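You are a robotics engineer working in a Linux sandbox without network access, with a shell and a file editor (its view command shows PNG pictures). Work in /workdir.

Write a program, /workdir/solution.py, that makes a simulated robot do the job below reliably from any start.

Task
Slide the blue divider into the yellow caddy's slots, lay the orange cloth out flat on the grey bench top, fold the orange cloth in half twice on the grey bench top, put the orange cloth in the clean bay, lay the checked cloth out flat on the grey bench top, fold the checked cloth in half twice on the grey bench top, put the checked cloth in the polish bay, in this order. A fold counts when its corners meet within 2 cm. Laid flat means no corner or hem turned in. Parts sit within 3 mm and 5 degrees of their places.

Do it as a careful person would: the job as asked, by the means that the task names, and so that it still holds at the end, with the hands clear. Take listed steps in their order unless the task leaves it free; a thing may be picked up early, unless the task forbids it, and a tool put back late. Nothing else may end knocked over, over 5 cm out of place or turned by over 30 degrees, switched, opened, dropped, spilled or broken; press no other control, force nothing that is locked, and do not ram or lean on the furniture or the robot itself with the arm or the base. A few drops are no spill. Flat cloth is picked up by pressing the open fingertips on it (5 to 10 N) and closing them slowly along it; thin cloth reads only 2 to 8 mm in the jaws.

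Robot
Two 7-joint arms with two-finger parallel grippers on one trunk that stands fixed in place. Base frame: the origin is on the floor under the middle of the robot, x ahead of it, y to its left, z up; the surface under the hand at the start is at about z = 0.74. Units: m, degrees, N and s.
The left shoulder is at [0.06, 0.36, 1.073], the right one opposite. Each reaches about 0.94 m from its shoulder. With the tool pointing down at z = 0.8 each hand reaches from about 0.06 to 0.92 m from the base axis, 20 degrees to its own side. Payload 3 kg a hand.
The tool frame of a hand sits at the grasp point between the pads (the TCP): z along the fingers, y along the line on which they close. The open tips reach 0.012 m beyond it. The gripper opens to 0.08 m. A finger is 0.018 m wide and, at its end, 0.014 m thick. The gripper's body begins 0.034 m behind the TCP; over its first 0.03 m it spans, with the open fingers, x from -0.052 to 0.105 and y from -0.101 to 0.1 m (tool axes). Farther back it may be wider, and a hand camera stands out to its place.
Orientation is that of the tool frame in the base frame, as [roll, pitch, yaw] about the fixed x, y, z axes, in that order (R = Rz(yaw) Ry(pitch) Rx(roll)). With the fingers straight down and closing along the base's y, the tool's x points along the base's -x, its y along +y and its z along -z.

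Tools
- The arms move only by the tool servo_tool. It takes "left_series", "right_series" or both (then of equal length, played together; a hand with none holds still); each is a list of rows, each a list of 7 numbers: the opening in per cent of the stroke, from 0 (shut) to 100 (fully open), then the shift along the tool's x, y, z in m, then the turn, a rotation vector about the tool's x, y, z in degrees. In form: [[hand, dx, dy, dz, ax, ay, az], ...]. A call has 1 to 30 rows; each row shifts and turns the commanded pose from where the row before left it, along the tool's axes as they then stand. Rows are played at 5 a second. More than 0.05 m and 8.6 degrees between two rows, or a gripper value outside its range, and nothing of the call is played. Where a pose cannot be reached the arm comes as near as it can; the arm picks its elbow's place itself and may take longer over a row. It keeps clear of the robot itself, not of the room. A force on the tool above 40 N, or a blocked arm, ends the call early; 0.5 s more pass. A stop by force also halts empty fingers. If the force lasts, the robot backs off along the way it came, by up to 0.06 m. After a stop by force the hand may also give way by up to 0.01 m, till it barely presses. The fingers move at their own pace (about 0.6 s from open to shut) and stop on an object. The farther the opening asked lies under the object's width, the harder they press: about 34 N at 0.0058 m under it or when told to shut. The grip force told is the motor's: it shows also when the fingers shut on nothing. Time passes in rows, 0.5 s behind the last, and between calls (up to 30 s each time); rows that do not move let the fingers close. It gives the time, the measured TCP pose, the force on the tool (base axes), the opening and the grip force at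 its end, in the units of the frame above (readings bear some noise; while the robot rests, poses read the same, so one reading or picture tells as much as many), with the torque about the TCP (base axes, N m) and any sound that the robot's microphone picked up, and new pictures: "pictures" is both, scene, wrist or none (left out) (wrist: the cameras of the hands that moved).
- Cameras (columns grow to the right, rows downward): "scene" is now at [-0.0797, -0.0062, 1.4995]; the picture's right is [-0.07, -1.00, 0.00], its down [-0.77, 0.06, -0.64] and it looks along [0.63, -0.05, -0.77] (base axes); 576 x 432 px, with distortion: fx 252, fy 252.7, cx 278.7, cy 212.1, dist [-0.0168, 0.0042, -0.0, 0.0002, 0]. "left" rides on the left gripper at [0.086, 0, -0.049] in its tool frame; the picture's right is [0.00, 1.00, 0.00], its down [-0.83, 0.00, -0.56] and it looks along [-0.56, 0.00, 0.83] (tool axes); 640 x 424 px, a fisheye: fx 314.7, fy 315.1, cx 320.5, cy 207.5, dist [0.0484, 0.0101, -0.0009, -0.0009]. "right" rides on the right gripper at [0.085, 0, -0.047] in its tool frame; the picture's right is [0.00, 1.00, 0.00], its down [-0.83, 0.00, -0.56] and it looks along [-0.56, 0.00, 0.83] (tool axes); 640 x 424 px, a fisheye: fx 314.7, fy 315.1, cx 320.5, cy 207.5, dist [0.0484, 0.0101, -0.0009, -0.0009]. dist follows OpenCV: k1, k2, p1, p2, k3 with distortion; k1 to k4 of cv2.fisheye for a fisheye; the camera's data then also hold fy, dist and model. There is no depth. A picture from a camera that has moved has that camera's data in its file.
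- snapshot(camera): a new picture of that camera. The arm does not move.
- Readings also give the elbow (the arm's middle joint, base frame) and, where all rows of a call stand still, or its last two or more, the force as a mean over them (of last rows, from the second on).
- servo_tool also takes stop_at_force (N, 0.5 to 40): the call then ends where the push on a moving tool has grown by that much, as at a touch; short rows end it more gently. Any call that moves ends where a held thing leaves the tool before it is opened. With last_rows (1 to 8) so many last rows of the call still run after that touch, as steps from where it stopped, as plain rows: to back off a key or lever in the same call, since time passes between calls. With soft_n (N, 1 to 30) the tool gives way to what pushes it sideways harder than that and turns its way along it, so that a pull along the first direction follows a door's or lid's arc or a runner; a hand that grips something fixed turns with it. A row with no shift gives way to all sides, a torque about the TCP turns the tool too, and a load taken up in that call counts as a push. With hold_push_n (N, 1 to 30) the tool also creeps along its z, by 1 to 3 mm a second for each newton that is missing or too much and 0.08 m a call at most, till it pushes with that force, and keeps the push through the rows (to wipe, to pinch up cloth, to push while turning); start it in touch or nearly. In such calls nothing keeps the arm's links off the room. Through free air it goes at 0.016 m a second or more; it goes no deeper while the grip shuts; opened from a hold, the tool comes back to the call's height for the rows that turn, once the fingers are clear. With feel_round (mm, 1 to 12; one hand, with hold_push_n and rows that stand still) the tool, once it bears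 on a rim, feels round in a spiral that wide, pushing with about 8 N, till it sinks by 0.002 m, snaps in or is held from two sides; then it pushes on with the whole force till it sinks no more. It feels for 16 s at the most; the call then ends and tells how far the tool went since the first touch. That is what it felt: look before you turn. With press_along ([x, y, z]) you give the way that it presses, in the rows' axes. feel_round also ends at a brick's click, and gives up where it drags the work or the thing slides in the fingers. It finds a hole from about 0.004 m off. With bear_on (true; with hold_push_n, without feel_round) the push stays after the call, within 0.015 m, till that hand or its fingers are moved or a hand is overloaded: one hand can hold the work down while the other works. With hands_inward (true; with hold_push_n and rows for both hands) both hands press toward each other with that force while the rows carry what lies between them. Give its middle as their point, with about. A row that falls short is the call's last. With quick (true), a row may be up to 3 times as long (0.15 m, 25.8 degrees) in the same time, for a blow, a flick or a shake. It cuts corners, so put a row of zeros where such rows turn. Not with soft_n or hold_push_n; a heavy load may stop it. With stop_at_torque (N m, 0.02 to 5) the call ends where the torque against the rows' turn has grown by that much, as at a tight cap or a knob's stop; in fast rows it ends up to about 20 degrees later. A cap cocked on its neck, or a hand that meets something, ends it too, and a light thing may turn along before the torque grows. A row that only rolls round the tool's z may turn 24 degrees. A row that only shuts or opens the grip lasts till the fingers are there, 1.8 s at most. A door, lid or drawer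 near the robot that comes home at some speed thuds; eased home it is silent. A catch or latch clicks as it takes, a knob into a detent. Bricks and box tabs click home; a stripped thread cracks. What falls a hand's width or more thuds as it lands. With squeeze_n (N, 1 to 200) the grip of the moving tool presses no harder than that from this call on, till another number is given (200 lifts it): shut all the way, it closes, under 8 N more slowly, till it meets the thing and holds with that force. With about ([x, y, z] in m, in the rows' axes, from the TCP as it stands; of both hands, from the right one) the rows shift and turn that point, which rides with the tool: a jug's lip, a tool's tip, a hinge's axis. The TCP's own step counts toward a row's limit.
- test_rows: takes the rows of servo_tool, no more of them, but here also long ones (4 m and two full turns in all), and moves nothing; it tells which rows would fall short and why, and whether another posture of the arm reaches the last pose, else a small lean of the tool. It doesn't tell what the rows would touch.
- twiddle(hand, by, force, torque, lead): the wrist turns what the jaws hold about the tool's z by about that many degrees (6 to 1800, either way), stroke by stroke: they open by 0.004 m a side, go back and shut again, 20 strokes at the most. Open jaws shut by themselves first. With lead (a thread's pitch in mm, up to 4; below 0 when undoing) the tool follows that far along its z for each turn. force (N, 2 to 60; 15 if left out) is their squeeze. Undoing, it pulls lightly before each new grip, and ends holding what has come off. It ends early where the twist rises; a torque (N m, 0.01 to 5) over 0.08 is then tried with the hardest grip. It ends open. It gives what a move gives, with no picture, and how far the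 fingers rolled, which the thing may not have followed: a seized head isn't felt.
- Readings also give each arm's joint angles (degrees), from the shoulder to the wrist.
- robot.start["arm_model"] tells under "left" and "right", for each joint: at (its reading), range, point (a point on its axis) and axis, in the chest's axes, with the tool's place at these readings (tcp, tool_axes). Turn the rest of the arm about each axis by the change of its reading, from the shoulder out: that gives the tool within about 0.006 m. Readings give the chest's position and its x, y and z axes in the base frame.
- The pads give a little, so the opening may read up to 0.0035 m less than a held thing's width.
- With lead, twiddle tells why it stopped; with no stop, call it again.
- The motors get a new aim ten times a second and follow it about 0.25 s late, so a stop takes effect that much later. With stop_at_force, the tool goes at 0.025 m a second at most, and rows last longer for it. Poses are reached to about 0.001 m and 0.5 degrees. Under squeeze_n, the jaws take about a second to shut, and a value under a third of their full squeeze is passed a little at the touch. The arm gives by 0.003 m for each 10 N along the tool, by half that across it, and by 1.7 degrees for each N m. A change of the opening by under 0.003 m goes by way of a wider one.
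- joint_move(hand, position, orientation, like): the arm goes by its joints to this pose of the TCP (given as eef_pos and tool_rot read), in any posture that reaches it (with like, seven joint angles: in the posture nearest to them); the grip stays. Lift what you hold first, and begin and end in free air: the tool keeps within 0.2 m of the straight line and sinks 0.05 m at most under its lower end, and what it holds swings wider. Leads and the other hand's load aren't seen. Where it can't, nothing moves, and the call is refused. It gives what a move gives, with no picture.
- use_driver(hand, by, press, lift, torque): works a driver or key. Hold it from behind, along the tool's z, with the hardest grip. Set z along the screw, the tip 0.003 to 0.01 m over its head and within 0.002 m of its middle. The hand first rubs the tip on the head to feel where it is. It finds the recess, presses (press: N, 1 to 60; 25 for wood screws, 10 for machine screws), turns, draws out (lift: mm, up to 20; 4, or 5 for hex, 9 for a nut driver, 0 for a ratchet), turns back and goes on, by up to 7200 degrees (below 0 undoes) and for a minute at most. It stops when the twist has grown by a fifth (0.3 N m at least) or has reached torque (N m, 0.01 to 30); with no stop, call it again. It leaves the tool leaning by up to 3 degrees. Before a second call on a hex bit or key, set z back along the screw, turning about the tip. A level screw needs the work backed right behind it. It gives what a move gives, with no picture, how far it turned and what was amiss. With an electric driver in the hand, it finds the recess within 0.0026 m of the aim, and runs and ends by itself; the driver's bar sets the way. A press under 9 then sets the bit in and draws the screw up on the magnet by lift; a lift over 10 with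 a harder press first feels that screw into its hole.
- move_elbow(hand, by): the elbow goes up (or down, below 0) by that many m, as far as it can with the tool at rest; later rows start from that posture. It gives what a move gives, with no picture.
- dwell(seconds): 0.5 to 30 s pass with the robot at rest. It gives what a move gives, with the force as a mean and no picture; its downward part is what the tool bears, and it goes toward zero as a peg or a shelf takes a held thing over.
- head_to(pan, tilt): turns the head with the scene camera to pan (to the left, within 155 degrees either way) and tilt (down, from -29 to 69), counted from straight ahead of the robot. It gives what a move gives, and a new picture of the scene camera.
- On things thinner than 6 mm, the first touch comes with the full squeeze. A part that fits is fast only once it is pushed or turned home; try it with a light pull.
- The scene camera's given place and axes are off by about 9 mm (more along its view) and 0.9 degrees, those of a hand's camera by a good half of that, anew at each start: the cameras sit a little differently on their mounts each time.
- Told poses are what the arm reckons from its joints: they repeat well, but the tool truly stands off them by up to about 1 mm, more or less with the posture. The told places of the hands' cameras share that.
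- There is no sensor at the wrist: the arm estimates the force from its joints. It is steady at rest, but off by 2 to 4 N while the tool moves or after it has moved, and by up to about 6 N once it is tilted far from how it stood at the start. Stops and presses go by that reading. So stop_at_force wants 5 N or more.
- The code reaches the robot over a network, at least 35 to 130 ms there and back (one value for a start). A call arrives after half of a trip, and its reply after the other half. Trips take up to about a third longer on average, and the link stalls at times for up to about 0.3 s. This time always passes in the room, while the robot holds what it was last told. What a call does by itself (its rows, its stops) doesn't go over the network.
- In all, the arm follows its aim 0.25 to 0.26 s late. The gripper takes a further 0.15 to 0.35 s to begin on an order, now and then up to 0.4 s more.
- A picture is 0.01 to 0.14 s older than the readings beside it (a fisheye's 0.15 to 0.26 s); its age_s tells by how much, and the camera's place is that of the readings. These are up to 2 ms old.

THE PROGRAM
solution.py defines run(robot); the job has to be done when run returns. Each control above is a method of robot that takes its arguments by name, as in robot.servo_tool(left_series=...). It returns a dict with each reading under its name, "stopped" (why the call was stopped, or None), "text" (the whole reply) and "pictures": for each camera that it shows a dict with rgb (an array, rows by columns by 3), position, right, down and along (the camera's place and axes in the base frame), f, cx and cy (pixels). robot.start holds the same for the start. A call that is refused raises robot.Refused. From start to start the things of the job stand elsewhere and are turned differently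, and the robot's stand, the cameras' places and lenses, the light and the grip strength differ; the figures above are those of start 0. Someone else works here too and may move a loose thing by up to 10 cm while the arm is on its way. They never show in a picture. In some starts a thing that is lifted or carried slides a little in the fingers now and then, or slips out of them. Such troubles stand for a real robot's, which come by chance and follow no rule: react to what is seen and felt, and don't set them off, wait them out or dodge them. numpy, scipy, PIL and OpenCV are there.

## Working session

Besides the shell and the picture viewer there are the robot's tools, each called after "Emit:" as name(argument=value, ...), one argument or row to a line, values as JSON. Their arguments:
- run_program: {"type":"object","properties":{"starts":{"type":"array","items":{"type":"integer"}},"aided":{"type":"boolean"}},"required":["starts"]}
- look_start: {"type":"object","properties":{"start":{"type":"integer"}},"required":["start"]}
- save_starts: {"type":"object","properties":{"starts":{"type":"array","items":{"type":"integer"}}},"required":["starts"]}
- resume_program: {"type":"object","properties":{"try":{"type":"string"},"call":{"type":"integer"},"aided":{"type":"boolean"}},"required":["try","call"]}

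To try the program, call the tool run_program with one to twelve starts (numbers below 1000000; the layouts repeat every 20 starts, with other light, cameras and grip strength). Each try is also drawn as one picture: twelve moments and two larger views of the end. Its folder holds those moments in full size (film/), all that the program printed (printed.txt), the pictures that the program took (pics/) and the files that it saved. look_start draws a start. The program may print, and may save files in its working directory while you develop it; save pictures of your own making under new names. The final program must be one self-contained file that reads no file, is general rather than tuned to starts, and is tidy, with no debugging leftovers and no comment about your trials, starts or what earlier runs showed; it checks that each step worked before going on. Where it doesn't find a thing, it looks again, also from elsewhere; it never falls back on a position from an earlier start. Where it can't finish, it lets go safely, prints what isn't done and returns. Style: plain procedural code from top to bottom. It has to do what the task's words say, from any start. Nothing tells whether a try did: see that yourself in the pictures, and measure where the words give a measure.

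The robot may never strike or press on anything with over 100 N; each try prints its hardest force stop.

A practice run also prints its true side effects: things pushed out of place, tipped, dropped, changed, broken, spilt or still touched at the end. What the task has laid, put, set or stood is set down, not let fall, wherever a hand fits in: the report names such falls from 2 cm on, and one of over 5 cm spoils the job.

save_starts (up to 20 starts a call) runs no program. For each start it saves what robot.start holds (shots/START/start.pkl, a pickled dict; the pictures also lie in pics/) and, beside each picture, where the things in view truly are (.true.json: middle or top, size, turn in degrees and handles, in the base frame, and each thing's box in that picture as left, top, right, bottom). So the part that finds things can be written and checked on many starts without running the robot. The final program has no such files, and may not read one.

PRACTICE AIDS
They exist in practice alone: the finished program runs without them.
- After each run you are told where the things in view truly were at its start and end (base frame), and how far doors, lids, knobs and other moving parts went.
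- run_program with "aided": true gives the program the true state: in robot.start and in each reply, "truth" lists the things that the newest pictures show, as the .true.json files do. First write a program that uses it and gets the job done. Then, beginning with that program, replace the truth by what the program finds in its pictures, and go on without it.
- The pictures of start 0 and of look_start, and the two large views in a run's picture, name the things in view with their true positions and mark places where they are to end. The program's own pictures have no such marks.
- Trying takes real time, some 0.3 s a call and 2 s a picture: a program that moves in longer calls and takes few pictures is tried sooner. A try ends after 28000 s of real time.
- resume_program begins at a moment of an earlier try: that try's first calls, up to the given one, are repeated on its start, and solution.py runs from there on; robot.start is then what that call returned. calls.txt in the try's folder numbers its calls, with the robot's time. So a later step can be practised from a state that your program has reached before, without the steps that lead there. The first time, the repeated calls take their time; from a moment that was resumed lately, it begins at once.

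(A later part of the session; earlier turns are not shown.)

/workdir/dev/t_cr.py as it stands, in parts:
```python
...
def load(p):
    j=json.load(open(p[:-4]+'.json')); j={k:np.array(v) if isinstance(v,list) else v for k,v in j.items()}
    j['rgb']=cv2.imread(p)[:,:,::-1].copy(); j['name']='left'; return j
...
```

```bash
cd /workdir && cat src/70_fold.py src/90_run.py; cat dev/aid.py
```

```text
# ---------------------------------------------------------------- folding and putting away
# A fold is made by lifting the cloth along its middle, so that it hangs in two halves, and laying it down again.

def crease_holds(corners, insets=(0.018, 0.018), beyond=0.0):
    """Holds for both hands near the middles of the left and the right side."""
    left, right = (corners[0] + corners[3]) / 2, (corners[1] + corners[2]) / 2
    inward, ahead = unit(right - left), beyond * unit(corners[0] - corners[3])
    return pair_holds(left + insets[0] * inward + ahead, right - insets[1] * inward + ahead)


def clean_ridge(hands, opening, least, most):
    """Whether the hands hold a clean ridge. One that lacks a layer or is crumpled is smoothed out again."""
    if all(least < width(hand) < most for hand in hands):
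        return True
    play({hand: [raised(pose(hand), -0.002 - 0.0002 * (i % 2)) for i in range(10)] for hand in hands}, np.linspace(0.01, opening + 0.014, 10), True)
    move({hand: raised(pose(hand), 0.03) for hand in HANDS}, step=0.01)
    log("RESTORED")  #DEV
    return False


def lift_flat(holds):
    """Pinches the flat cloth into a ridge and lifts it by that. True if both hands have it."""
    opening = 0.043 + W["chance"].uniform(-0.001, 0.001)
    if not pinch(holds, opening):
        return False
    cl(W["name"], "gathered", "left")  #DEV
    if not clean_ridge(HANDS, opening, 0.0015, 0.0037):
        return False
    if hoist(poses(HANDS), CLOTH / 2):
        say("hoisted")  #DEV
        return True
    set_down(HANDS)
    return False


def lift_strip(holds):
    """Lifts the halved cloth along its middle. True if both hands have it.

    Pressing on the hems would take the upper one alone. So the right hand pinches the crease and draws it along,
    till both hems rise in a loop between the left hand's fingers.
    """
    opening, wide = 0.044 + W["chance"].uniform(-0.001, 0.001), 0.062
    if not holds or not touch(holds, opening):
        return False
    start, onward = poses(HANDS), np.array([*toward(holds["left"][1]), 0, 0, 0, 0])
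    aloft = {"left": raised(start["left"], 0.004), "right": raised(start["right"], 0.025)}
    W["opening"]["left"] = wide
    move({"left": aloft["left"]})
    gather({"right": start["right"]}, opening, 0.005)
    cl(W["name"], "gathered", "left")  #DEV
    if not clean_ridge(["right"], opening, 0.0028, 0.0072):
        return False
    for leg in ((0.0, 0.03), (0.03, 0.043), (0.043, 0.056)):
        W["opening"]["left"] = wide
        move({hand: [p + way * onward for way in leg] for hand, p in aloft.items()}, step=0.012, rest=1)
        say("dragged"); cl(W["name"], "dragged", "left")  #DEV
        gather({"left": aloft["left"] + leg[1] * onward}, wide, 0.0, stride=0.009)
        cl(W["name"], "closed", "left")  #DEV
        if width("left") > 0.0029:
            break
    if held(HANDS) and hoist({hand: p + leg[1] * onward for hand, p in start.items()}, 0.06, CLOTH / 2):
        say("hoisted"); cl(W["name"], "hang", "left")  #DEV
        return True
    set_down(HANDS)
    return False


def folded(outline, size, ahead, slack):
    """The corners of the cloth, if it lies as a rectangle of this size with its layers on each other within the slack."""
    if outline is None:
        return None
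    corners, blunt, stray = measure(outline, size, ahead)
    excess = sides_of(corners) - np.tile(size[::-1], 2)
    fine = (excess < np.tile(slack[::-1], 2)).all() and excess.min() > -0.016 and blunt < 0.014 and stray < 0.011
    log("FOLDED", fine, "blunt %.0f stray %.0f" % (1000 * blunt, 1000 * stray), "quad", np.round(1000 * sides_of(corners)), "PAIRS", pairs(W["name"]))  #DEV
    return corners if fine else None


def as_strip(name):
    return folded(look_at(name), np.array([CLOTH, CLOTH / 2]), 35, [0.014, 0.006])


def as_square(name):
    return folded(look_at(name), np.full(2, CLOTH / 2), 0, [0.0115, 0.014])


def fold_first(name, corners):
    """Halves the flat cloth and leaves it aslant, so that both hands reach across it. Gives its corners."""
    holds = crease_holds(corners, beyond=0.002)
    if not holds or not lift_flat(holds):
        return None
    gap, course = gap_of(holds), []
    pivot = np.array([max(W["front"] + 0.10, 0.435), lane() - gap - 0.02])
    for turn, height in ((0, 0.025), (18, 0.015), (36, 0.012), (55, 0.01)):
        spot = pivot + (gap + 0.02) * toward(90 - turn)
        too_far = max(0.0, np.linalg.norm(spot - SHOULDER["left"]) - 0.785)
        course.append((*spot, height, -np.degrees(too_far / 0.2), -90 - turn))
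    W["seen"][name] = pivot + [0.08, 0.13]
    return as_strip(name) if draw_in(gap, CLOTH / 2, course) else None


def fold_second(name, corners):
    """Halves the cloth again, across its first crease. Gives its corners: the hems lie left and near."""
    for _ in range(4):
        holds = crease_holds(corners, (0.024, 0.01))
        if lift_strip(holds):
            W["seen"][name] = np.array([0.49, lane() - gap_of(holds) / 2])
            laid = draw_in(gap_of(holds), CLOTH / 2, [(0.46, lane(), 0.04, 33), (0.53, lane(), 0.028, 33)], (0.05, 0, 0.04))
            return as_square(name) if laid else None
        corners = as_strip(name)
        if corners is None:
            return None
    return None


def take_folded(corners):
    """Takes the folded cloth by its last crease, with the left hand. True if that has all layers.

    Pressing on that crease would ruck the upper layer. So the right hand stands up the corner in which
    all layers are joined, and the left hand closes round the raised crease.
    """
    inward = unit(corners[3] - corners[1])
    heading, spot = bearing(inward) - 90, corners[1] + 0.011 * inward
    clasp = np.array([*(spot + 0.107 * inward + 0.047 * toward(heading)), BENCH + 0.069, heading - 180, 45, 0])
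    if not (free_at("right", spot, heading) and free_at("left", clasp[:2], *clasp[3:5])):
        log("NOT FREE", spot, clasp)  #DEV
        return False
    if not pinch({"right": (spot, heading, 0.0, 1.5)}, 0.044, 0.003, inward):
        return False
    peel = [above(spot + way * inward, height, heading, lean) for way, height, lean in ((0.022, 0.004, 0), (0.047, 0.06, 6), (0.107, 0.10, 12))]
    if move({"right": peel[1:]}, step=0.02, rest=1) and held(["right"]):
        for deeper in (0.0, 0.009):
            before, round_it = (clasp + [*(by * tool_axes(clasp)[:, 2]), 0, 0, 0] for by in (-0.06, deeper))
            W["opening"]["left"] = 0.06
            if travel({"left": before}, height=0.08) and move({"left": round_it}, step=0.015, rest=1):
                gather({"left": round_it}, 0.06, 0.0, stride=0.01)
                cl(W["name"], "edge", "left")  #DEV
                if 0.003 < width("left") < 0.008:
                    let_go(["right"], away=(*(-0.02 * toward(heading)), 0.07))
                    return travel({"right": resting("right")})
                grip(["left"], 0.06)
        travel({"left": resting("left")})
        move({"right": peel[1::-1]}, step=0.02)
    let_go(["right"])
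    return False


def lay_in_bay(middle):
    """Draws the cloth that the left hand holds in over the caddy's rim, which keeps its layers together, and lets go.

    It comes to lie the other way up, so that the layers creep back by what they crept when it was laid on the bench.
    """
    sense, length, start = np.sign(middle), 0.113, pose("left")

    def over(across, height):
        return above(in_caddy(middle + sense * 0.004, sense * across), height, W["caddy"][2] - 180 * (middle > 0), -4)

    lift, radius = [above(start[:2], length + spare, start[3]) for spare in (0.03, 0.10)], length - 0.035
    if move({"left": [*lift, over(-0.16, length + 0.10), over(-0.16, CADDY[2] + radius)]}, step=0.03, rest=2) and held(["left"]):
        say("over bay", ["left"]); cl(W["name"], "hang", "left")  #DEV
        arc = [over(-0.098 + radius * np.sin(a), CADDY[2] + radius * np.cos(a)) for a in (0, 0.4, 0.8, 1.2)]
        move({"left": [*arc, over(length - 0.10, 0.045), over(length - 0.072, 0.016)]}, step=0.015)
        say("in bay", ["left"])  #DEV
        let_go(["left"], away=(0, 0, 0.10))
        return True
    bring_out()
    return False


def stowed(name, bay):
    """Looks whether the cloth lies folded, wholly inside its bay."""
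    W["seen"][name] = in_caddy(W["bay"][bay])
    outline, _ = cloth_in(view_from("left", lens_at(*W["seen"][name], 1.05, -90)), name, 0.011)
    cl(name, "stowed")  #DEV
    if outline is None:
        return False
    points = by_caddy(outline) - [W["bay"][bay], 0]
    sides = np.array(cv2.minAreaRect(points.astype(np.float32))[1])
    log("STOWED", np.round(1000 * sides), "out", np.round(1000 * np.abs(points).max(0)), "area %.2f" % (4 * area_of(outline) / CLOTH ** 2), "PAIRS", pairs(name))  #DEV
    return np.abs(points).max() < 0.103 and sides.max() < 0.152 and area_of(outline) > 0.78 * (CLOTH / 2) ** 2


def stow(name, bay, corners):
    """Puts the folded cloth into its bay. True if it lies well there."""
    find_caddy(view_from("left", lens_at(*in_caddy(0), 1.15, -90)))
    for _ in range(3):
        if take_folded(corners):
            return lay_in_bay(W["bay"][bay]) and stowed(name, bay)
        corners = as_square(name)
        if corners is None:
            break
    return False


def unfold(name):
    """Opens a badly folded cloth: a strip by its upper layer, a square by its corners."""
    outline = look_at(name)
    if outline is None or centre_of(outline)[1] > W["caddy"][1] - 0.13:
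        return
    log("unfold %.2f" % (area_of(outline) / CLOTH ** 2))  #DEV
    if area_of(outline) < 0.42 * CLOTH ** 2:
        draw_out(name, outline, own_corners(outline, rectangle_around(outline, np.full(2, CLOTH / 2)))[3:])
    elif area_of(outline) < 0.62 * CLOTH ** 2:
        tips = own_corners(outline, rectangle_around(outline, np.array([CLOTH, CLOTH / 2]), 35))
        lay_afresh(name, tips[3], tips[0], 0.055)


def put_away(name, bay):
    """Lays the cloth flat, folds it twice and stows it; after a step that fails it begins afresh."""
    W["name"] = name  #DEV
    corners = lay_flat(name)
    while corners is not None:
        for fold in (fold_first, fold_second):
            log(fold.__name__.upper(), name, corners is not None)  #DEV
            corners = None if corners is None else fold(name, corners)
        if corners is not None and stow(name, bay, corners):
            return True
        unfold(name)
        corners = lay_flat(name)
    return False

# ---------------------------------------------------------------- the job

def work():
    """Does the steps in their order. Gives what is left undone, if anything."""
    if not survey():
        return "everything: the caddy was not found"
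    if not fit_divider():
        return "the divider and both cloths"
    say("DIVIDER DONE")  #DEV
    W["name"] = "checked"  #DEV
    clear_away("checked")
    if not put_away("orange", "clean"):
        return "the orange cloth and the checked cloth"
    say("ORANGE DONE")  #DEV
    if not put_away("checked", "polish"):
        return "the checked cloth"
    say("CHECKED DONE")  #DEV
    return None


def run(robot):
    robot = Spy(robot)  #DEV
    W.update(robot=robot, now=robot.start, sunk={}, seen={}, trail=np.zeros(2), opening=dict.fromkeys(HANDS, STROKE),
             chance=np.random.default_rng(0), mount={camera: np.zeros(6) for camera in ("scene", *HANDS)}, divider=(np.zeros(3), np.eye(3)))
    undone = work()
    if "caddy" in W:
        travel({hand: raised(resting(hand), 0.08) for hand in HANDS})
    print("Not done: " + undone if undone else "Done.")

import time
STARTS={0: [0.543, 0.2934, 0.9866], 1: [0.4734, 0.2556, 1.0824], 2: [0.5218, 0.212, 1.0417], 3: [0.5691, 0.2068, 1.0203], 4: [0.5251, 0.1282, 0.9927], 5: [0.6208, 0.2337, 1.0762], 6: [0.5815, 0.1917, 0.9908], 7: [0.5793, 0.2485, 0.992], 8: [0.5557, 0.1659, 1.095], 9: [0.6393, 0.2428, 1.0041], 10: [0.4792, 0.0734, 0.9965], 11: [0.6127, 0.2671, 1.0768], 12: [0.5164, 0.1738, 1.0063], 13: [0.5843, 0.2169, 1.0846], 14: [0.6298, 0.282, 1.0693], 15: [0.5476, 0.2002, 1.0675], 16: [0.5257, 0.1527, 0.9993], 17: [0.534, 0.1495, 1.0515], 18: [0.5488, 0.2823, 1.0899], 19: [0.6439, 0.2283, 1.0689]}
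LOG=open("log.txt","w")
T0=time.time()
def log(*a):
    print(*a,file=LOG,flush=True)
def start_no():
    p=np.array(W["robot"].start["left_eef_pos"])
    return min(STARTS,key=lambda i:np.linalg.norm(p-STARTS[i]))
TR={}
def note(r):
    if r and r.get("truth"):
        for o in r["truth"]: TR[o["name"]]=o
def truth(name):
    t=TR.get(name)
    if name=="blue divider" and t: return (t["centre"],t["yaw"],t["tilt"])
    if name=="yellow wiper caddy" and not t: return {"centre":None}
    return t
class Spy:
    def __init__(s,r):
        s.r=r; s.start=r.start; s.Refused=r.Refused; s.n=0; note(r.start)
    def __getattr__(s,k):
        f=getattr(s.r,k)
        def g(**kw):
            out=f(**kw); s.n+=1; note(out)
            if out.get("stopped") and "as much as was asked" not in out["stopped"]: log("   STOP call",s.n,out["stopped"][:150])
            return out
        return g

def say(tag="",hands=("left","right")):
    n = W["now"]
    log(tag, "#%d t=%.0f(%.0f)" % (W["robot"].n,n["clock"],time.time()-T0), *["| %s %s F%s w%.1f" % (h[0].upper(), np.round(n[h + "_eef_pos"],4).tolist(), n[h + "_wrist_force"], 1000*n[h + "_grip_width"]) for h in hands], "elb %.2f" % (n["right_elbow"][1]-W.get("wall",0)), np.round(n["right_joint angles"]).astype(int).tolist())
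def cl(name,tag="",cam=None):
    if cam and TR: photo(cam)
    t = truth(name+" cloth")
    if not t: return
    c=np.array(t["own_corners"])
    log("   ",tag, name[:3], np.round(c*1000).astype(int).tolist(), "open",t["lies_open"], "top",t["top_z"],"sides",np.round(1000*np.linalg.norm(c-np.roll(c,-1,0),axis=1)).astype(int).tolist())
    return c
SHOT=[0]
def snapshot_log(name,outline):
    import pickle
    SHOT[0]+=1
    say("look%02d"%SHOT[0],[])
    cl(name,"seen")
    x0,y0=W["front"]-0.03,W["wall"]
    v,_=top_view(W["picture"],(x0,x0+0.56),(y0,y0+0.72),BENCH+0.003,0.0015)
    v=np.clip(balanced(v)*130,0,255).astype(np.uint8)[:,:,::-1].copy()
    px=lambda p:(int((p[1]-y0)/0.0015),int((p[0]-x0)/0.0015))
    if outline is not None:
        for p in outline[::3]: cv2.circle(v,px(p),0,(255,255,0),-1)
    t=truth(name+" cloth")
    if t:
        for p in t["own_corners"]: cv2.circle(v,px(p),3,(0,255,255),1)
    cv2.imwrite("top%02d.png"%SHOT[0],v[::-1,::-1])
    pickle.dump(dict(name=name,outline=outline,truth=t,call=W["robot"].n,W={k:W[k] for k in ("front","wall","caddy","mount","picture")}),open("top%02d.pkl"%SHOT[0],"wb"))
def tr(name=None):
    return np.array(truth((name or W["name"])+" cloth")["own_corners"])
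def off_true(points):
    if not truth(W["name"]+" cloth"): return None
    return np.round(1000*np.linalg.norm(tr()[None,:,:2]-np.array(points)[:,None],axis=2).min(1))
def pairs(name):
    if not truth(name+" cloth"): return None
    t=tr(name); return np.round(np.sort([np.linalg.norm(p-q) for k,p in enumerate(t) for q in t[:k]])*1000)

PATIENCE=2000
```

```bash
cd /workdir && cat > dev/t_smoke.py <<'E'
import sys,glob,pickle,time,os
import numpy as np
os.chdir('/tmp')
src=open('/workdir/solution.py').read()
G={}
exec(src,G)
W=G['W']
G['log']=lambda *a:None
calls=[]
G['slide']=lambda *a,**k: calls.append(a)
n=0;t0=time.time();nt=0;nh=0
for f in sorted(glob.glob('/workdir/runs/062_start1*/top*.pkl'))[::3]:
    d=pickle.load(open(f,'rb'))
    if d['outline'] is None: continue
    W.update(d['W']); W.update(seen={},trail=np.array([-1.,0]),chance=np.random.default_rng(0),name=d['name'])
    o=d['outline']
    hems=G['hems_of'](o,0.4)
    s,h=G['best_holds'](o,hems)
    n+=1; nh+=h is not None
    if hems:
        nt+=bool(G['turn_hem'](d['name'],o,*hems[0][1:]))
    tips=sorted(G['tips_of'](o),key=lambda t:-t[1])
print(n,nh,nt,(time.time()-t0)/n)
E
python3 dev/t_smoke.py; cp -r src dev/src_067; tail -3 solution.py
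```

```text
116 104 75 0.05839231918598044
    if "caddy" in W:
        travel({hand: raised(resting(hand), 0.08) for hand in HANDS})
    print("Not done: " + undone if undone else "Done.")
```

Emit:
run_program(
  starts=[136,137,138,139,140,141,142,143,144,145,146,147],
  aided=true,
)

```text
start 136: the program ran to its end; ended at 767 s after 321 calls; force stops 0; side effects: none; picture: runs/067_start136/film.png
truly, at the start (base frame, m): blue divider middle [0.541, 0.398, 0.78], turned -104.0 degrees; orange cloth middle [0.462, -0.321, 0.758], its own corners [[0.438, -0.339, 0.741], [0.4, -0.256, 0.741], [0.488, -0.233, 0.741], [0.535, -0.401, 0.741]], 30% lying open; grey bench top top [0.695, 0.245, 0.74], turned 90.0 degrees; clean bay top [0.62, 0.2, 0.744], turned 180.0 degrees; checked cloth middle [0.688, -0.306, 0.757], its own corners [[0.744, -0.354, 0.744], [0.733, -0.243, 0.743], [0.68, -0.193, 0.744], [0.653, -0.367, 0.745]], 27% lying open; polish bay top [0.43, 0.2, 0.744], turned 180.0 degrees; yellow wiper caddy middle [0.525, 0.2, 0.767], turned 180.0 degrees; divider rest middle [0.541, 0.398, 0.751], turned -104.0 degrees
truly, at the end (base frame, m): blue divider middle [0.525, 0.199, 0.778], turned -180.0 degrees; orange cloth middle [0.632, 0.204, 0.748], its own corners [[0.702, 0.144, 0.749], [0.702, 0.152, 0.745], [0.702, 0.15, 0.76], [0.703, 0.142, 0.75]], 26% lying open; grey bench top top [0.695, 0.245, 0.74], turned 90.0 degrees; clean bay top [0.62, 0.199, 0.744], turned -180.0 degrees; checked cloth middle [0.421, 0.189, 0.748], its own corners [[0.351, 0.24, 0.745], [0.351, 0.248, 0.746], [0.347, 0.249, 0.747], [0.348, 0.246, 0.751]], 26% lying open; polish bay top [0.43, 0.199, 0.744], turned -180.0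 degrees; yellow wiper caddy middle [0.525, 0.199, 0.767], turned -180.0 degrees; divider rest middle [0.541, 0.398, 0.751], turned -104.0 degrees
Done.

start 137: the program ran to its end; ended at 2025 s after 840 calls; force stops 2, the hardest at 40 N; side effects: none; picture: runs/067_start137/film.png
truly, at the start (base frame, m): blue divider middle [0.472, 0.364, 0.78], turned -81.0 degrees; orange cloth middle [0.462, -0.321, 0.758], its own corners [[0.439, -0.339, 0.741], [0.4, -0.256, 0.741], [0.488, -0.233, 0.741], [0.535, -0.401, 0.741]], 30% lying open; grey bench top top [0.695, 0.245, 0.74], turned 90.0 degrees; clean bay top [0.62, 0.2, 0.744], turned -180.0 degrees; checked cloth middle [0.688, -0.305, 0.757], its own corners [[0.744, -0.353, 0.744], [0.733, -0.242, 0.743], [0.68, -0.193, 0.744], [0.653, -0.366, 0.745]], 27% lying open; polish bay top [0.43, 0.2, 0.744], turned -180.0 degrees; yellow wiper caddy middle [0.525, 0.2, 0.767], turned -180.0 degrees; divider rest middle [0.472, 0.364, 0.751], turned -81.0 degrees
truly, at the end (base frame, m): blue divider middle [0.525, 0.199, 0.778], turned -180.0 degrees; orange cloth middle [0.627, 0.203, 0.748], its own corners [[0.693, 0.149, 0.745], [0.699, 0.149, 0.753], [0.694, 0.137, 0.751], [0.692, 0.141, 0.745]], 27% lying open; grey bench top top [0.695, 0.245, 0.74], turned 90.0 degrees; clean bay top [0.62, 0.2, 0.744], turned -180.0 degrees; checked cloth middle [0.353, -0.174, 0.723], its own corners [[0.472, -0.313, 0.741], [0.307, -0.302, 0.652], [0.313, -0.04, 0.657], [0.473, -0.039, 0.741]], 68% lying open; polish bay top [0.43, 0.2, 0.744], turned -180.0 degrees; yellow wiper caddy middle [0.525, 0.2, 0.767], turned -180.0 degrees; divider rest middle [0.472, 0.364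, 0.751], turned -81.0 degrees
Not done: the checked cloth

start 138: the program ran to its end; ended at 1138 s after 472 calls; force stops 0; side effects: none; picture: runs/067_start138/film.png
truly, at the start (base frame, m): blue divider middle [0.47, 0.441, 0.78], turned -116.0 degrees; orange cloth middle [0.462, -0.271, 0.758], its own corners [[0.439, -0.289, 0.741], [0.4, -0.206, 0.741], [0.488, -0.183, 0.741], [0.535, -0.351, 0.741]], 30% lying open; grey bench top top [0.695, 0.295, 0.74], turned 90.0 degrees; clean bay top [0.62, 0.25, 0.744], turned -180.0 degrees; checked cloth middle [0.688, -0.255, 0.757], its own corners [[0.744, -0.303, 0.744], [0.733, -0.192, 0.743], [0.68, -0.143, 0.744], [0.653, -0.316, 0.745]], 27% lying open; polish bay top [0.43, 0.25, 0.744], turned -180.0 degrees; yellow wiper caddy middle [0.525, 0.25, 0.767], turned -180.0 degrees; divider rest middle [0.47, 0.441, 0.751], turned -116.0 degrees
truly, at the end (base frame, m): blue divider middle [0.524, 0.25, 0.778], turned -180.0 degrees; orange cloth middle [0.629, 0.263, 0.748], its own corners [[0.704, 0.206, 0.751], [0.702, 0.208, 0.753], [0.705, 0.214, 0.745], [0.702, 0.205, 0.749]], 26% lying open; grey bench top top [0.695, 0.295, 0.74], turned 90.0 degrees; clean bay top [0.62, 0.25, 0.744], turned -180.0 degrees; checked cloth middle [0.427, 0.246, 0.753], its own corners [[0.353, 0.292, 0.745], [0.359, 0.3, 0.75], [0.351, 0.305, 0.75], [0.355, 0.293, 0.767]], 23% lying open; polish bay top [0.43, 0.25, 0.744], turned -180.0 degrees; yellow wiper caddy middle [0.525, 0.25, 0.767], turned -180.0 degrees; divider rest middle [0.47, 0.441, 0.751], turned -116.0 degrees
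Done.

start 139: the program ran to its end; ended at 2013 s after 845 calls; force stops 0; side effects: none; picture: runs/067_start139/film.png
truly, at the start (base frame, m): blue divider middle [0.572, 0.443, 0.78], turned -109.0 degrees; orange cloth middle [0.512, -0.271, 0.758], its own corners [[0.488, -0.289, 0.741], [0.45, -0.206, 0.741], [0.538, -0.183, 0.741], [0.585, -0.351, 0.741]], 30% lying open; grey bench top top [0.745, 0.295, 0.74], turned 90.0 degrees; clean bay top [0.67, 0.25, 0.744], turned 180.0 degrees; checked cloth middle [0.738, -0.256, 0.757], its own corners [[0.794, -0.304, 0.744], [0.783, -0.193, 0.743], [0.73, -0.143, 0.744], [0.703, -0.317, 0.745]], 27% lying open; polish bay top [0.48, 0.25, 0.744], turned 180.0 degrees; yellow wiper caddy middle [0.575, 0.25, 0.767], turned 180.0 degrees; divider rest middle [0.572, 0.443, 0.751], turned -109.0 degrees
truly, at the end (base frame, m): blue divider middle [0.575, 0.25, 0.778], turned -180.0 degrees; orange cloth middle [0.674, 0.255, 0.748], its own corners [[0.739, 0.19, 0.746], [0.742, 0.198, 0.746], [0.741, 0.191, 0.757], [0.742, 0.192, 0.747]], 25% lying open; grey bench top top [0.745, 0.295, 0.74], turned 90.0 degrees; clean bay top [0.67, 0.25, 0.744], turned 180.0 degrees; checked cloth middle [0.554, -0.123, 0.742], its own corners [[0.685, 0.014, 0.753], [0.424, 0.007, 0.754], [0.418, -0.262, 0.743], [0.695, -0.258, 0.741]], 99% lying open; polish bay top [0.48, 0.25, 0.744], turned 180.0 degrees; yellow wiper caddy middle [0.575, 0.25, 0.767], turned 180.0 degrees; divider rest middle [0.572, 0.442, 0.751], turned -109.0 degrees
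Not done: the checked cloth

start 140: the program ran to its end; ended at 665 s after 292 calls; force stops 0; side effects: none; picture: runs/067_start140/film.png
truly, at the start (base frame, m): blue divider middle [0.489, 0.42, 0.78], turned -70.0 degrees; orange cloth middle [0.412, -0.271, 0.758], its own corners [[0.388, -0.289, 0.741], [0.35, -0.206, 0.741], [0.438, -0.183, 0.741], [0.485, -0.351, 0.741]], 30% lying open; grey bench top top [0.645, 0.295, 0.74], turned 90.0 degrees; clean bay top [0.57, 0.25, 0.744], turned 180.0 degrees; checked cloth middle [0.638, -0.256, 0.757], its own corners [[0.694, -0.304, 0.744], [0.683, -0.193, 0.743], [0.63, -0.143, 0.744], [0.603, -0.317, 0.745]], 27% lying open; polish bay top [0.38, 0.25, 0.744], turned 180.0 degrees; yellow wiper caddy middle [0.475, 0.25, 0.767], turned 180.0 degrees; divider rest middle [0.489, 0.42, 0.751], turned -70.0 degrees; oil can middle [0.955, -0.43, 0.833], turned -110.0 degrees
truly, at the end (base frame, m): blue divider middle [0.474, 0.25, 0.778], turned 180.0 degrees; orange cloth middle [0.578, 0.262, 0.748], its own corners [[0.645, 0.198, 0.745], [0.652, 0.204, 0.746], [0.651, 0.207, 0.749], [0.647, 0.207, 0.745]], 27% lying open; grey bench top top [0.645, 0.295, 0.74], turned 90.0 degrees; clean bay top [0.57, 0.25, 0.744], turned -180.0 degrees; checked cloth middle [0.372, 0.242, 0.749], its own corners [[0.303, 0.292, 0.745], [0.302, 0.302, 0.746], [0.296, 0.3, 0.747], [0.301, 0.296, 0.753]], 27% lying open; polish bay top [0.38, 0.25, 0.744], turned -180.0 degrees; yellow wiper caddy middle [0.475, 0.25, 0.767], turned -180.0 degrees; divider rest middle [0.489, 0.42, 0.751], turned -70.0 degrees; oil can middle [0.955, -0.43, 0.833], turned -110.0 degrees
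Done.

start 141: the program ran to its end; ended at 1438 s after 588 calls; force stops 5, the hardest at 40 N; side effects: none; picture: runs/067_start141/film.png
truly, at the start (base frame, m): blue divider middle [0.526, 0.439, 0.78], turned -90.0 degrees; orange cloth middle [0.512, -0.271, 0.758], its own corners [[0.489, -0.289, 0.741], [0.45, -0.206, 0.741], [0.538, -0.183, 0.741], [0.585, -0.351, 0.741]], 30% lying open; grey bench top top [0.745, 0.295, 0.74], turned 90.0 degrees; clean bay top [0.67, 0.25, 0.744], turned -180.0 degrees; checked cloth middle [0.738, -0.255, 0.757], its own corners [[0.794, -0.303, 0.744], [0.783, -0.192, 0.743], [0.73, -0.143, 0.744], [0.703, -0.316, 0.745]], 27% lying open; polish bay top [0.48, 0.25, 0.744], turned -180.0 degrees; yellow wiper caddy middle [0.575, 0.25, 0.767], turned -180.0 degrees; divider rest middle [0.526, 0.439, 0.751], turned -90.0 degrees
truly, at the end (base frame, m): blue divider middle [0.575, 0.251, 0.778], turned 179.0 degrees; orange cloth middle [0.673, 0.262, 0.748], its own corners [[0.735, 0.191, 0.747], [0.752, 0.214, 0.745], [0.751, 0.213, 0.747], [0.737, 0.2, 0.745]], 28% lying open; grey bench top top [0.745, 0.295, 0.74], turned 90.0 degrees; clean bay top [0.67, 0.25, 0.744], turned -180.0 degrees; checked cloth middle [0.473, 0.244, 0.752], its own corners [[0.403, 0.295, 0.745], [0.399, 0.295, 0.752], [0.401, 0.307, 0.746], [0.398, 0.293, 0.749]], 24% lying open; polish bay top [0.48, 0.25, 0.744], turned -180.0 degrees; yellow wiper caddy middle [0.575, 0.25, 0.767], turned -180.0 degrees; divider rest middle [0.526, 0.439, 0.751], turned -90.0 degrees
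Done.

start 142: the program ran to its end; ended at 2015 s after 827 calls; force stops 3, the hardest at 40 N; side effects: none; picture: runs/067_start142/film.png
truly, at the start (base frame, m): blue divider middle [0.59, 0.407, 0.78], turned -92.0 degrees; orange cloth middle [0.512, -0.271, 0.758], its own corners [[0.488, -0.289, 0.741], [0.45, -0.206, 0.741], [0.538, -0.183, 0.741], [0.585, -0.351, 0.741]], 30% lying open; grey bench top top [0.745, 0.295, 0.74], turned 90.0 degrees; clean bay top [0.67, 0.25, 0.744], turned 180.0 degrees; checked cloth middle [0.738, -0.256, 0.757], its own corners [[0.794, -0.304, 0.744], [0.783, -0.193, 0.743], [0.73, -0.143, 0.744], [0.703, -0.317, 0.745]], 27% lying open; polish bay top [0.48, 0.25, 0.744], turned 180.0 degrees; yellow wiper caddy middle [0.575, 0.25, 0.767], turned 180.0 degrees; divider rest middle [0.59, 0.407, 0.751], turned -92.0 degrees
truly, at the end (base frame, m): blue divider middle [0.576, 0.251, 0.778], turned 180.0 degrees; orange cloth middle [0.682, 0.249, 0.751], its own corners [[0.756, 0.189, 0.754], [0.75, 0.187, 0.754], [0.75, 0.188, 0.749], [0.725, 0.198, 0.745]], 25% lying open; grey bench top top [0.745, 0.295, 0.74], turned 90.0 degrees; clean bay top [0.67, 0.25, 0.744], turned 180.0 degrees; checked cloth middle [0.477, 0.243, 0.749], its own corners [[0.417, 0.307, 0.747], [0.412, 0.306, 0.747], [0.409, 0.303, 0.768], [0.417, 0.302, 0.745]], 26% lying open; polish bay top [0.48, 0.25, 0.744], turned 180.0 degrees; yellow wiper caddy middle [0.575, 0.25, 0.767], turned 180.0 degrees; divider rest middle [0.59, 0.407, 0.751], turned -92.0 degrees
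Done.

start 143: the program ran to its end; ended at 2036 s after 837 calls; force stops 6, the hardest at 40 N; side effects: none; picture: runs/067_start143/film.png
truly, at the start (base frame, m): blue divider middle [0.602, 0.448, 0.78], turned -110.0 degrees; orange cloth middle [0.512, -0.271, 0.758], its own corners [[0.489, -0.289, 0.741], [0.45, -0.206, 0.741], [0.538, -0.183, 0.741], [0.585, -0.351, 0.741]], 30% lying open; grey bench top top [0.745, 0.295, 0.74], turned 90.0 degrees; clean bay top [0.67, 0.25, 0.744], turned -180.0 degrees; checked cloth middle [0.738, -0.255, 0.757], its own corners [[0.794, -0.303, 0.744], [0.783, -0.192, 0.743], [0.73, -0.143, 0.744], [0.703, -0.316, 0.745]], 27% lying open; polish bay top [0.48, 0.25, 0.744], turned -180.0 degrees; yellow wiper caddy middle [0.575, 0.25, 0.767], turned -180.0 degrees; divider rest middle [0.602, 0.448, 0.751], turned -110.0 degrees
truly, at the end (base frame, m): blue divider middle [0.574, 0.249, 0.778], turned 180.0 degrees; orange cloth middle [0.682, 0.255, 0.749], its own corners [[0.755, 0.199, 0.756], [0.751, 0.202, 0.745], [0.747, 0.188, 0.745], [0.753, 0.198, 0.753]], 26% lying open; grey bench top top [0.745, 0.295, 0.74], turned 90.0 degrees; clean bay top [0.67, 0.25, 0.744], turned -180.0 degrees; checked cloth middle [0.416, -0.126, 0.745], its own corners [[0.527, -0.271, 0.746], [0.369, -0.228, 0.742], [0.363, 0.017, 0.743], [0.525, -0.012, 0.741]], 72% lying open; polish bay top [0.48, 0.25, 0.744], turned -180.0 degrees; yellow wiper caddy middle [0.575, 0.25, 0.767], turned -180.0 degrees; divider rest middle [0.602, 0.448, 0.751], turned -110.0 degrees
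Not done: the checked cloth

start 144: the program ran to its end; ended at 929 s after 429 calls; force stops 1, the hardest at 40 N; side effects: none; picture: runs/067_start144/film.png
truly, at the start (base frame, m): blue divider middle [0.44, 0.369, 0.78], turned -91.0 degrees; orange cloth middle [0.462, -0.321, 0.758], its own corners [[0.439, -0.339, 0.741], [0.4, -0.256, 0.741], [0.488, -0.233, 0.741], [0.535, -0.401, 0.741]], 30% lying open; grey bench top top [0.695, 0.245, 0.74], turned 90.0 degrees; clean bay top [0.62, 0.2, 0.744], turned -180.0 degrees; checked cloth middle [0.688, -0.305, 0.757], its own corners [[0.744, -0.353, 0.744], [0.733, -0.242, 0.743], [0.68, -0.193, 0.744], [0.653, -0.366, 0.745]], 27% lying open; polish bay top [0.43, 0.2, 0.744], turned -180.0 degrees; yellow wiper caddy middle [0.525, 0.2, 0.767], turned -180.0 degrees; divider rest middle [0.44, 0.369, 0.751], turned -91.0 degrees
truly, at the end (base frame, m): blue divider middle [0.525, 0.212, 0.778], turned 180.0 degrees; orange cloth middle [0.631, 0.224, 0.748], its own corners [[0.703, 0.163, 0.745], [0.708, 0.169, 0.748], [0.706, 0.174, 0.75], [0.704, 0.172, 0.745]], 27% lying open; grey bench top top [0.695, 0.245, 0.74], turned 90.0 degrees; clean bay top [0.62, 0.213, 0.744], turned -180.0 degrees; checked cloth middle [0.418, 0.206, 0.748], its own corners [[0.347, 0.264, 0.745], [0.363, 0.246, 0.746], [0.339, 0.257, 0.75], [0.343, 0.265, 0.752]], 27% lying open; polish bay top [0.43, 0.213, 0.744], turned -180.0 degrees; yellow wiper caddy middle [0.525, 0.213, 0.767], turned -180.0 degrees; divider rest middle [0.44, 0.37, 0.751], turned -91.0 degrees
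Done.

start 145: the program ran to its end; ended at 1281 s after 523 calls; force stops 0; side effects: none; picture: runs/067_start145/film.png
truly, at the start (base frame, m): blue divider middle [0.511, 0.443, 0.78], turned -91.0 degrees; orange cloth middle [0.462, -0.271, 0.758], its own corners [[0.438, -0.289, 0.741], [0.4, -0.206, 0.741], [0.488, -0.183, 0.741], [0.535, -0.351, 0.741]], 30% lying open; grey bench top top [0.695, 0.295, 0.74], turned 90.0 degrees; clean bay top [0.62, 0.25, 0.744], turned 180.0 degrees; checked cloth middle [0.688, -0.256, 0.757], its own corners [[0.744, -0.304, 0.744], [0.733, -0.193, 0.743], [0.68, -0.143, 0.744], [0.653, -0.317, 0.745]], 27% lying open; polish bay top [0.43, 0.25, 0.744], turned 180.0 degrees; yellow wiper caddy middle [0.525, 0.25, 0.767], turned 180.0 degrees; divider rest middle [0.511, 0.443, 0.751], turned -91.0 degrees
truly, at the end (base frame, m): blue divider middle [0.524, 0.249, 0.778], turned -179.0 degrees; orange cloth middle [0.622, 0.258, 0.748], its own corners [[0.689, 0.203, 0.745], [0.687, 0.198, 0.752], [0.691, 0.193, 0.745], [0.686, 0.189, 0.745]], 26% lying open; grey bench top top [0.695, 0.295, 0.74], turned 90.0 degrees; clean bay top [0.619, 0.25, 0.744], turned -180.0 degrees; checked cloth middle [0.424, 0.244, 0.749], its own corners [[0.355, 0.296, 0.745], [0.355, 0.305, 0.746], [0.354, 0.308, 0.747], [0.362, 0.304, 0.755]], 26% lying open; polish bay top [0.429, 0.249, 0.744], turned -180.0 degrees; yellow wiper caddy middle [0.524, 0.249, 0.767], turned -180.0 degrees; divider rest middle [0.511, 0.443, 0.751], turned -91.0 degrees
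Done.

start 146: the program ran to its end; ended at 1864 s after 778 calls; force stops 7, the hardest at 40 N; side effects: none; picture: runs/067_start146/film.png
truly, at the start (base frame, m): blue divider middle [0.488, 0.399, 0.78], turned -96.0 degrees; orange cloth middle [0.462, -0.271, 0.758], its own corners [[0.439, -0.289, 0.741], [0.4, -0.206, 0.741], [0.488, -0.183, 0.741], [0.535, -0.351, 0.741]], 30% lying open; grey bench top top [0.695, 0.295, 0.74], turned 90.0 degrees; clean bay top [0.62, 0.25, 0.744], turned -180.0 degrees; checked cloth middle [0.688, -0.255, 0.757], its own corners [[0.744, -0.303, 0.744], [0.733, -0.192, 0.743], [0.68, -0.143, 0.744], [0.653, -0.316, 0.745]], 27% lying open; polish bay top [0.43, 0.25, 0.744], turned -180.0 degrees; yellow wiper caddy middle [0.525, 0.25, 0.767], turned -180.0 degrees; divider rest middle [0.488, 0.399, 0.751], turned -96.0 degrees
truly, at the end (base frame, m): blue divider middle [0.525, 0.251, 0.778], turned -180.0 degrees; orange cloth middle [0.627, 0.253, 0.749], its own corners [[0.695, 0.19, 0.755], [0.686, 0.185, 0.753], [0.691, 0.19, 0.753], [0.692, 0.197, 0.751]], 26% lying open; grey bench top top [0.695, 0.295, 0.74], turned 90.0 degrees; clean bay top [0.62, 0.25, 0.744], turned -180.0 degrees; checked cloth middle [0.424, 0.24, 0.748], its own corners [[0.346, 0.287, 0.752], [0.37, 0.284, 0.745], [0.352, 0.299, 0.749], [0.345, 0.293, 0.751]], 27% lying open; polish bay top [0.43, 0.25, 0.744], turned -180.0 degrees; yellow wiper caddy middle [0.525, 0.25, 0.767], turned -180.0 degrees; divider rest middle [0.488, 0.399, 0.751], turned -96.0 degrees
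Done.

start 147: the program ran to its end; ended at 2022 s after 842 calls; force stops 5, the hardest at 40 N; side effects: none; picture: runs/067_start147/film.png
truly, at the start (base frame, m): blue divider middle [0.537, 0.366, 0.78], turned -104.0 degrees; orange cloth middle [0.462, -0.321, 0.758], its own corners [[0.439, -0.339, 0.741], [0.4, -0.256, 0.741], [0.488, -0.233, 0.741], [0.535, -0.401, 0.741]], 30% lying open; grey bench top top [0.695, 0.245, 0.74], turned 90.0 degrees; clean bay top [0.62, 0.2, 0.744], turned -180.0 degrees; checked cloth middle [0.688, -0.305, 0.757], its own corners [[0.744, -0.353, 0.744], [0.733, -0.242, 0.743], [0.68, -0.193, 0.744], [0.653, -0.366, 0.745]], 27% lying open; polish bay top [0.43, 0.2, 0.744], turned -180.0 degrees; yellow wiper caddy middle [0.525, 0.2, 0.767], turned -180.0 degrees; divider rest middle [0.537, 0.366, 0.751], turned -104.0 degrees
truly, at the end (base frame, m): blue divider middle [0.525, 0.199, 0.778], turned -180.0 degrees; orange cloth middle [0.628, 0.21, 0.748], its own corners [[0.694, 0.143, 0.745], [0.702, 0.152, 0.747], [0.702, 0.155, 0.749], [0.698, 0.156, 0.745]], 26% lying open; grey bench top top [0.695, 0.245, 0.74], turned 90.0 degrees; clean bay top [0.62, 0.2, 0.744], turned -180.0 degrees; checked cloth middle [0.592, -0.101, 0.753], its own corners [[0.48, -0.166, 0.741], [0.569, -0.037, 0.748], [0.559, -0.05, 0.742], [0.582, -0.028, 0.741]], 24% lying open; polish bay top [0.43, 0.2, 0.744], turned -180.0 degrees; yellow wiper caddy middle [0.525, 0.2, 0.767], turned -180.0 degrees; divider rest middle [0.537, 0.366, 0.751], turned -104.0 degrees
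Not done: the checked cloth
```

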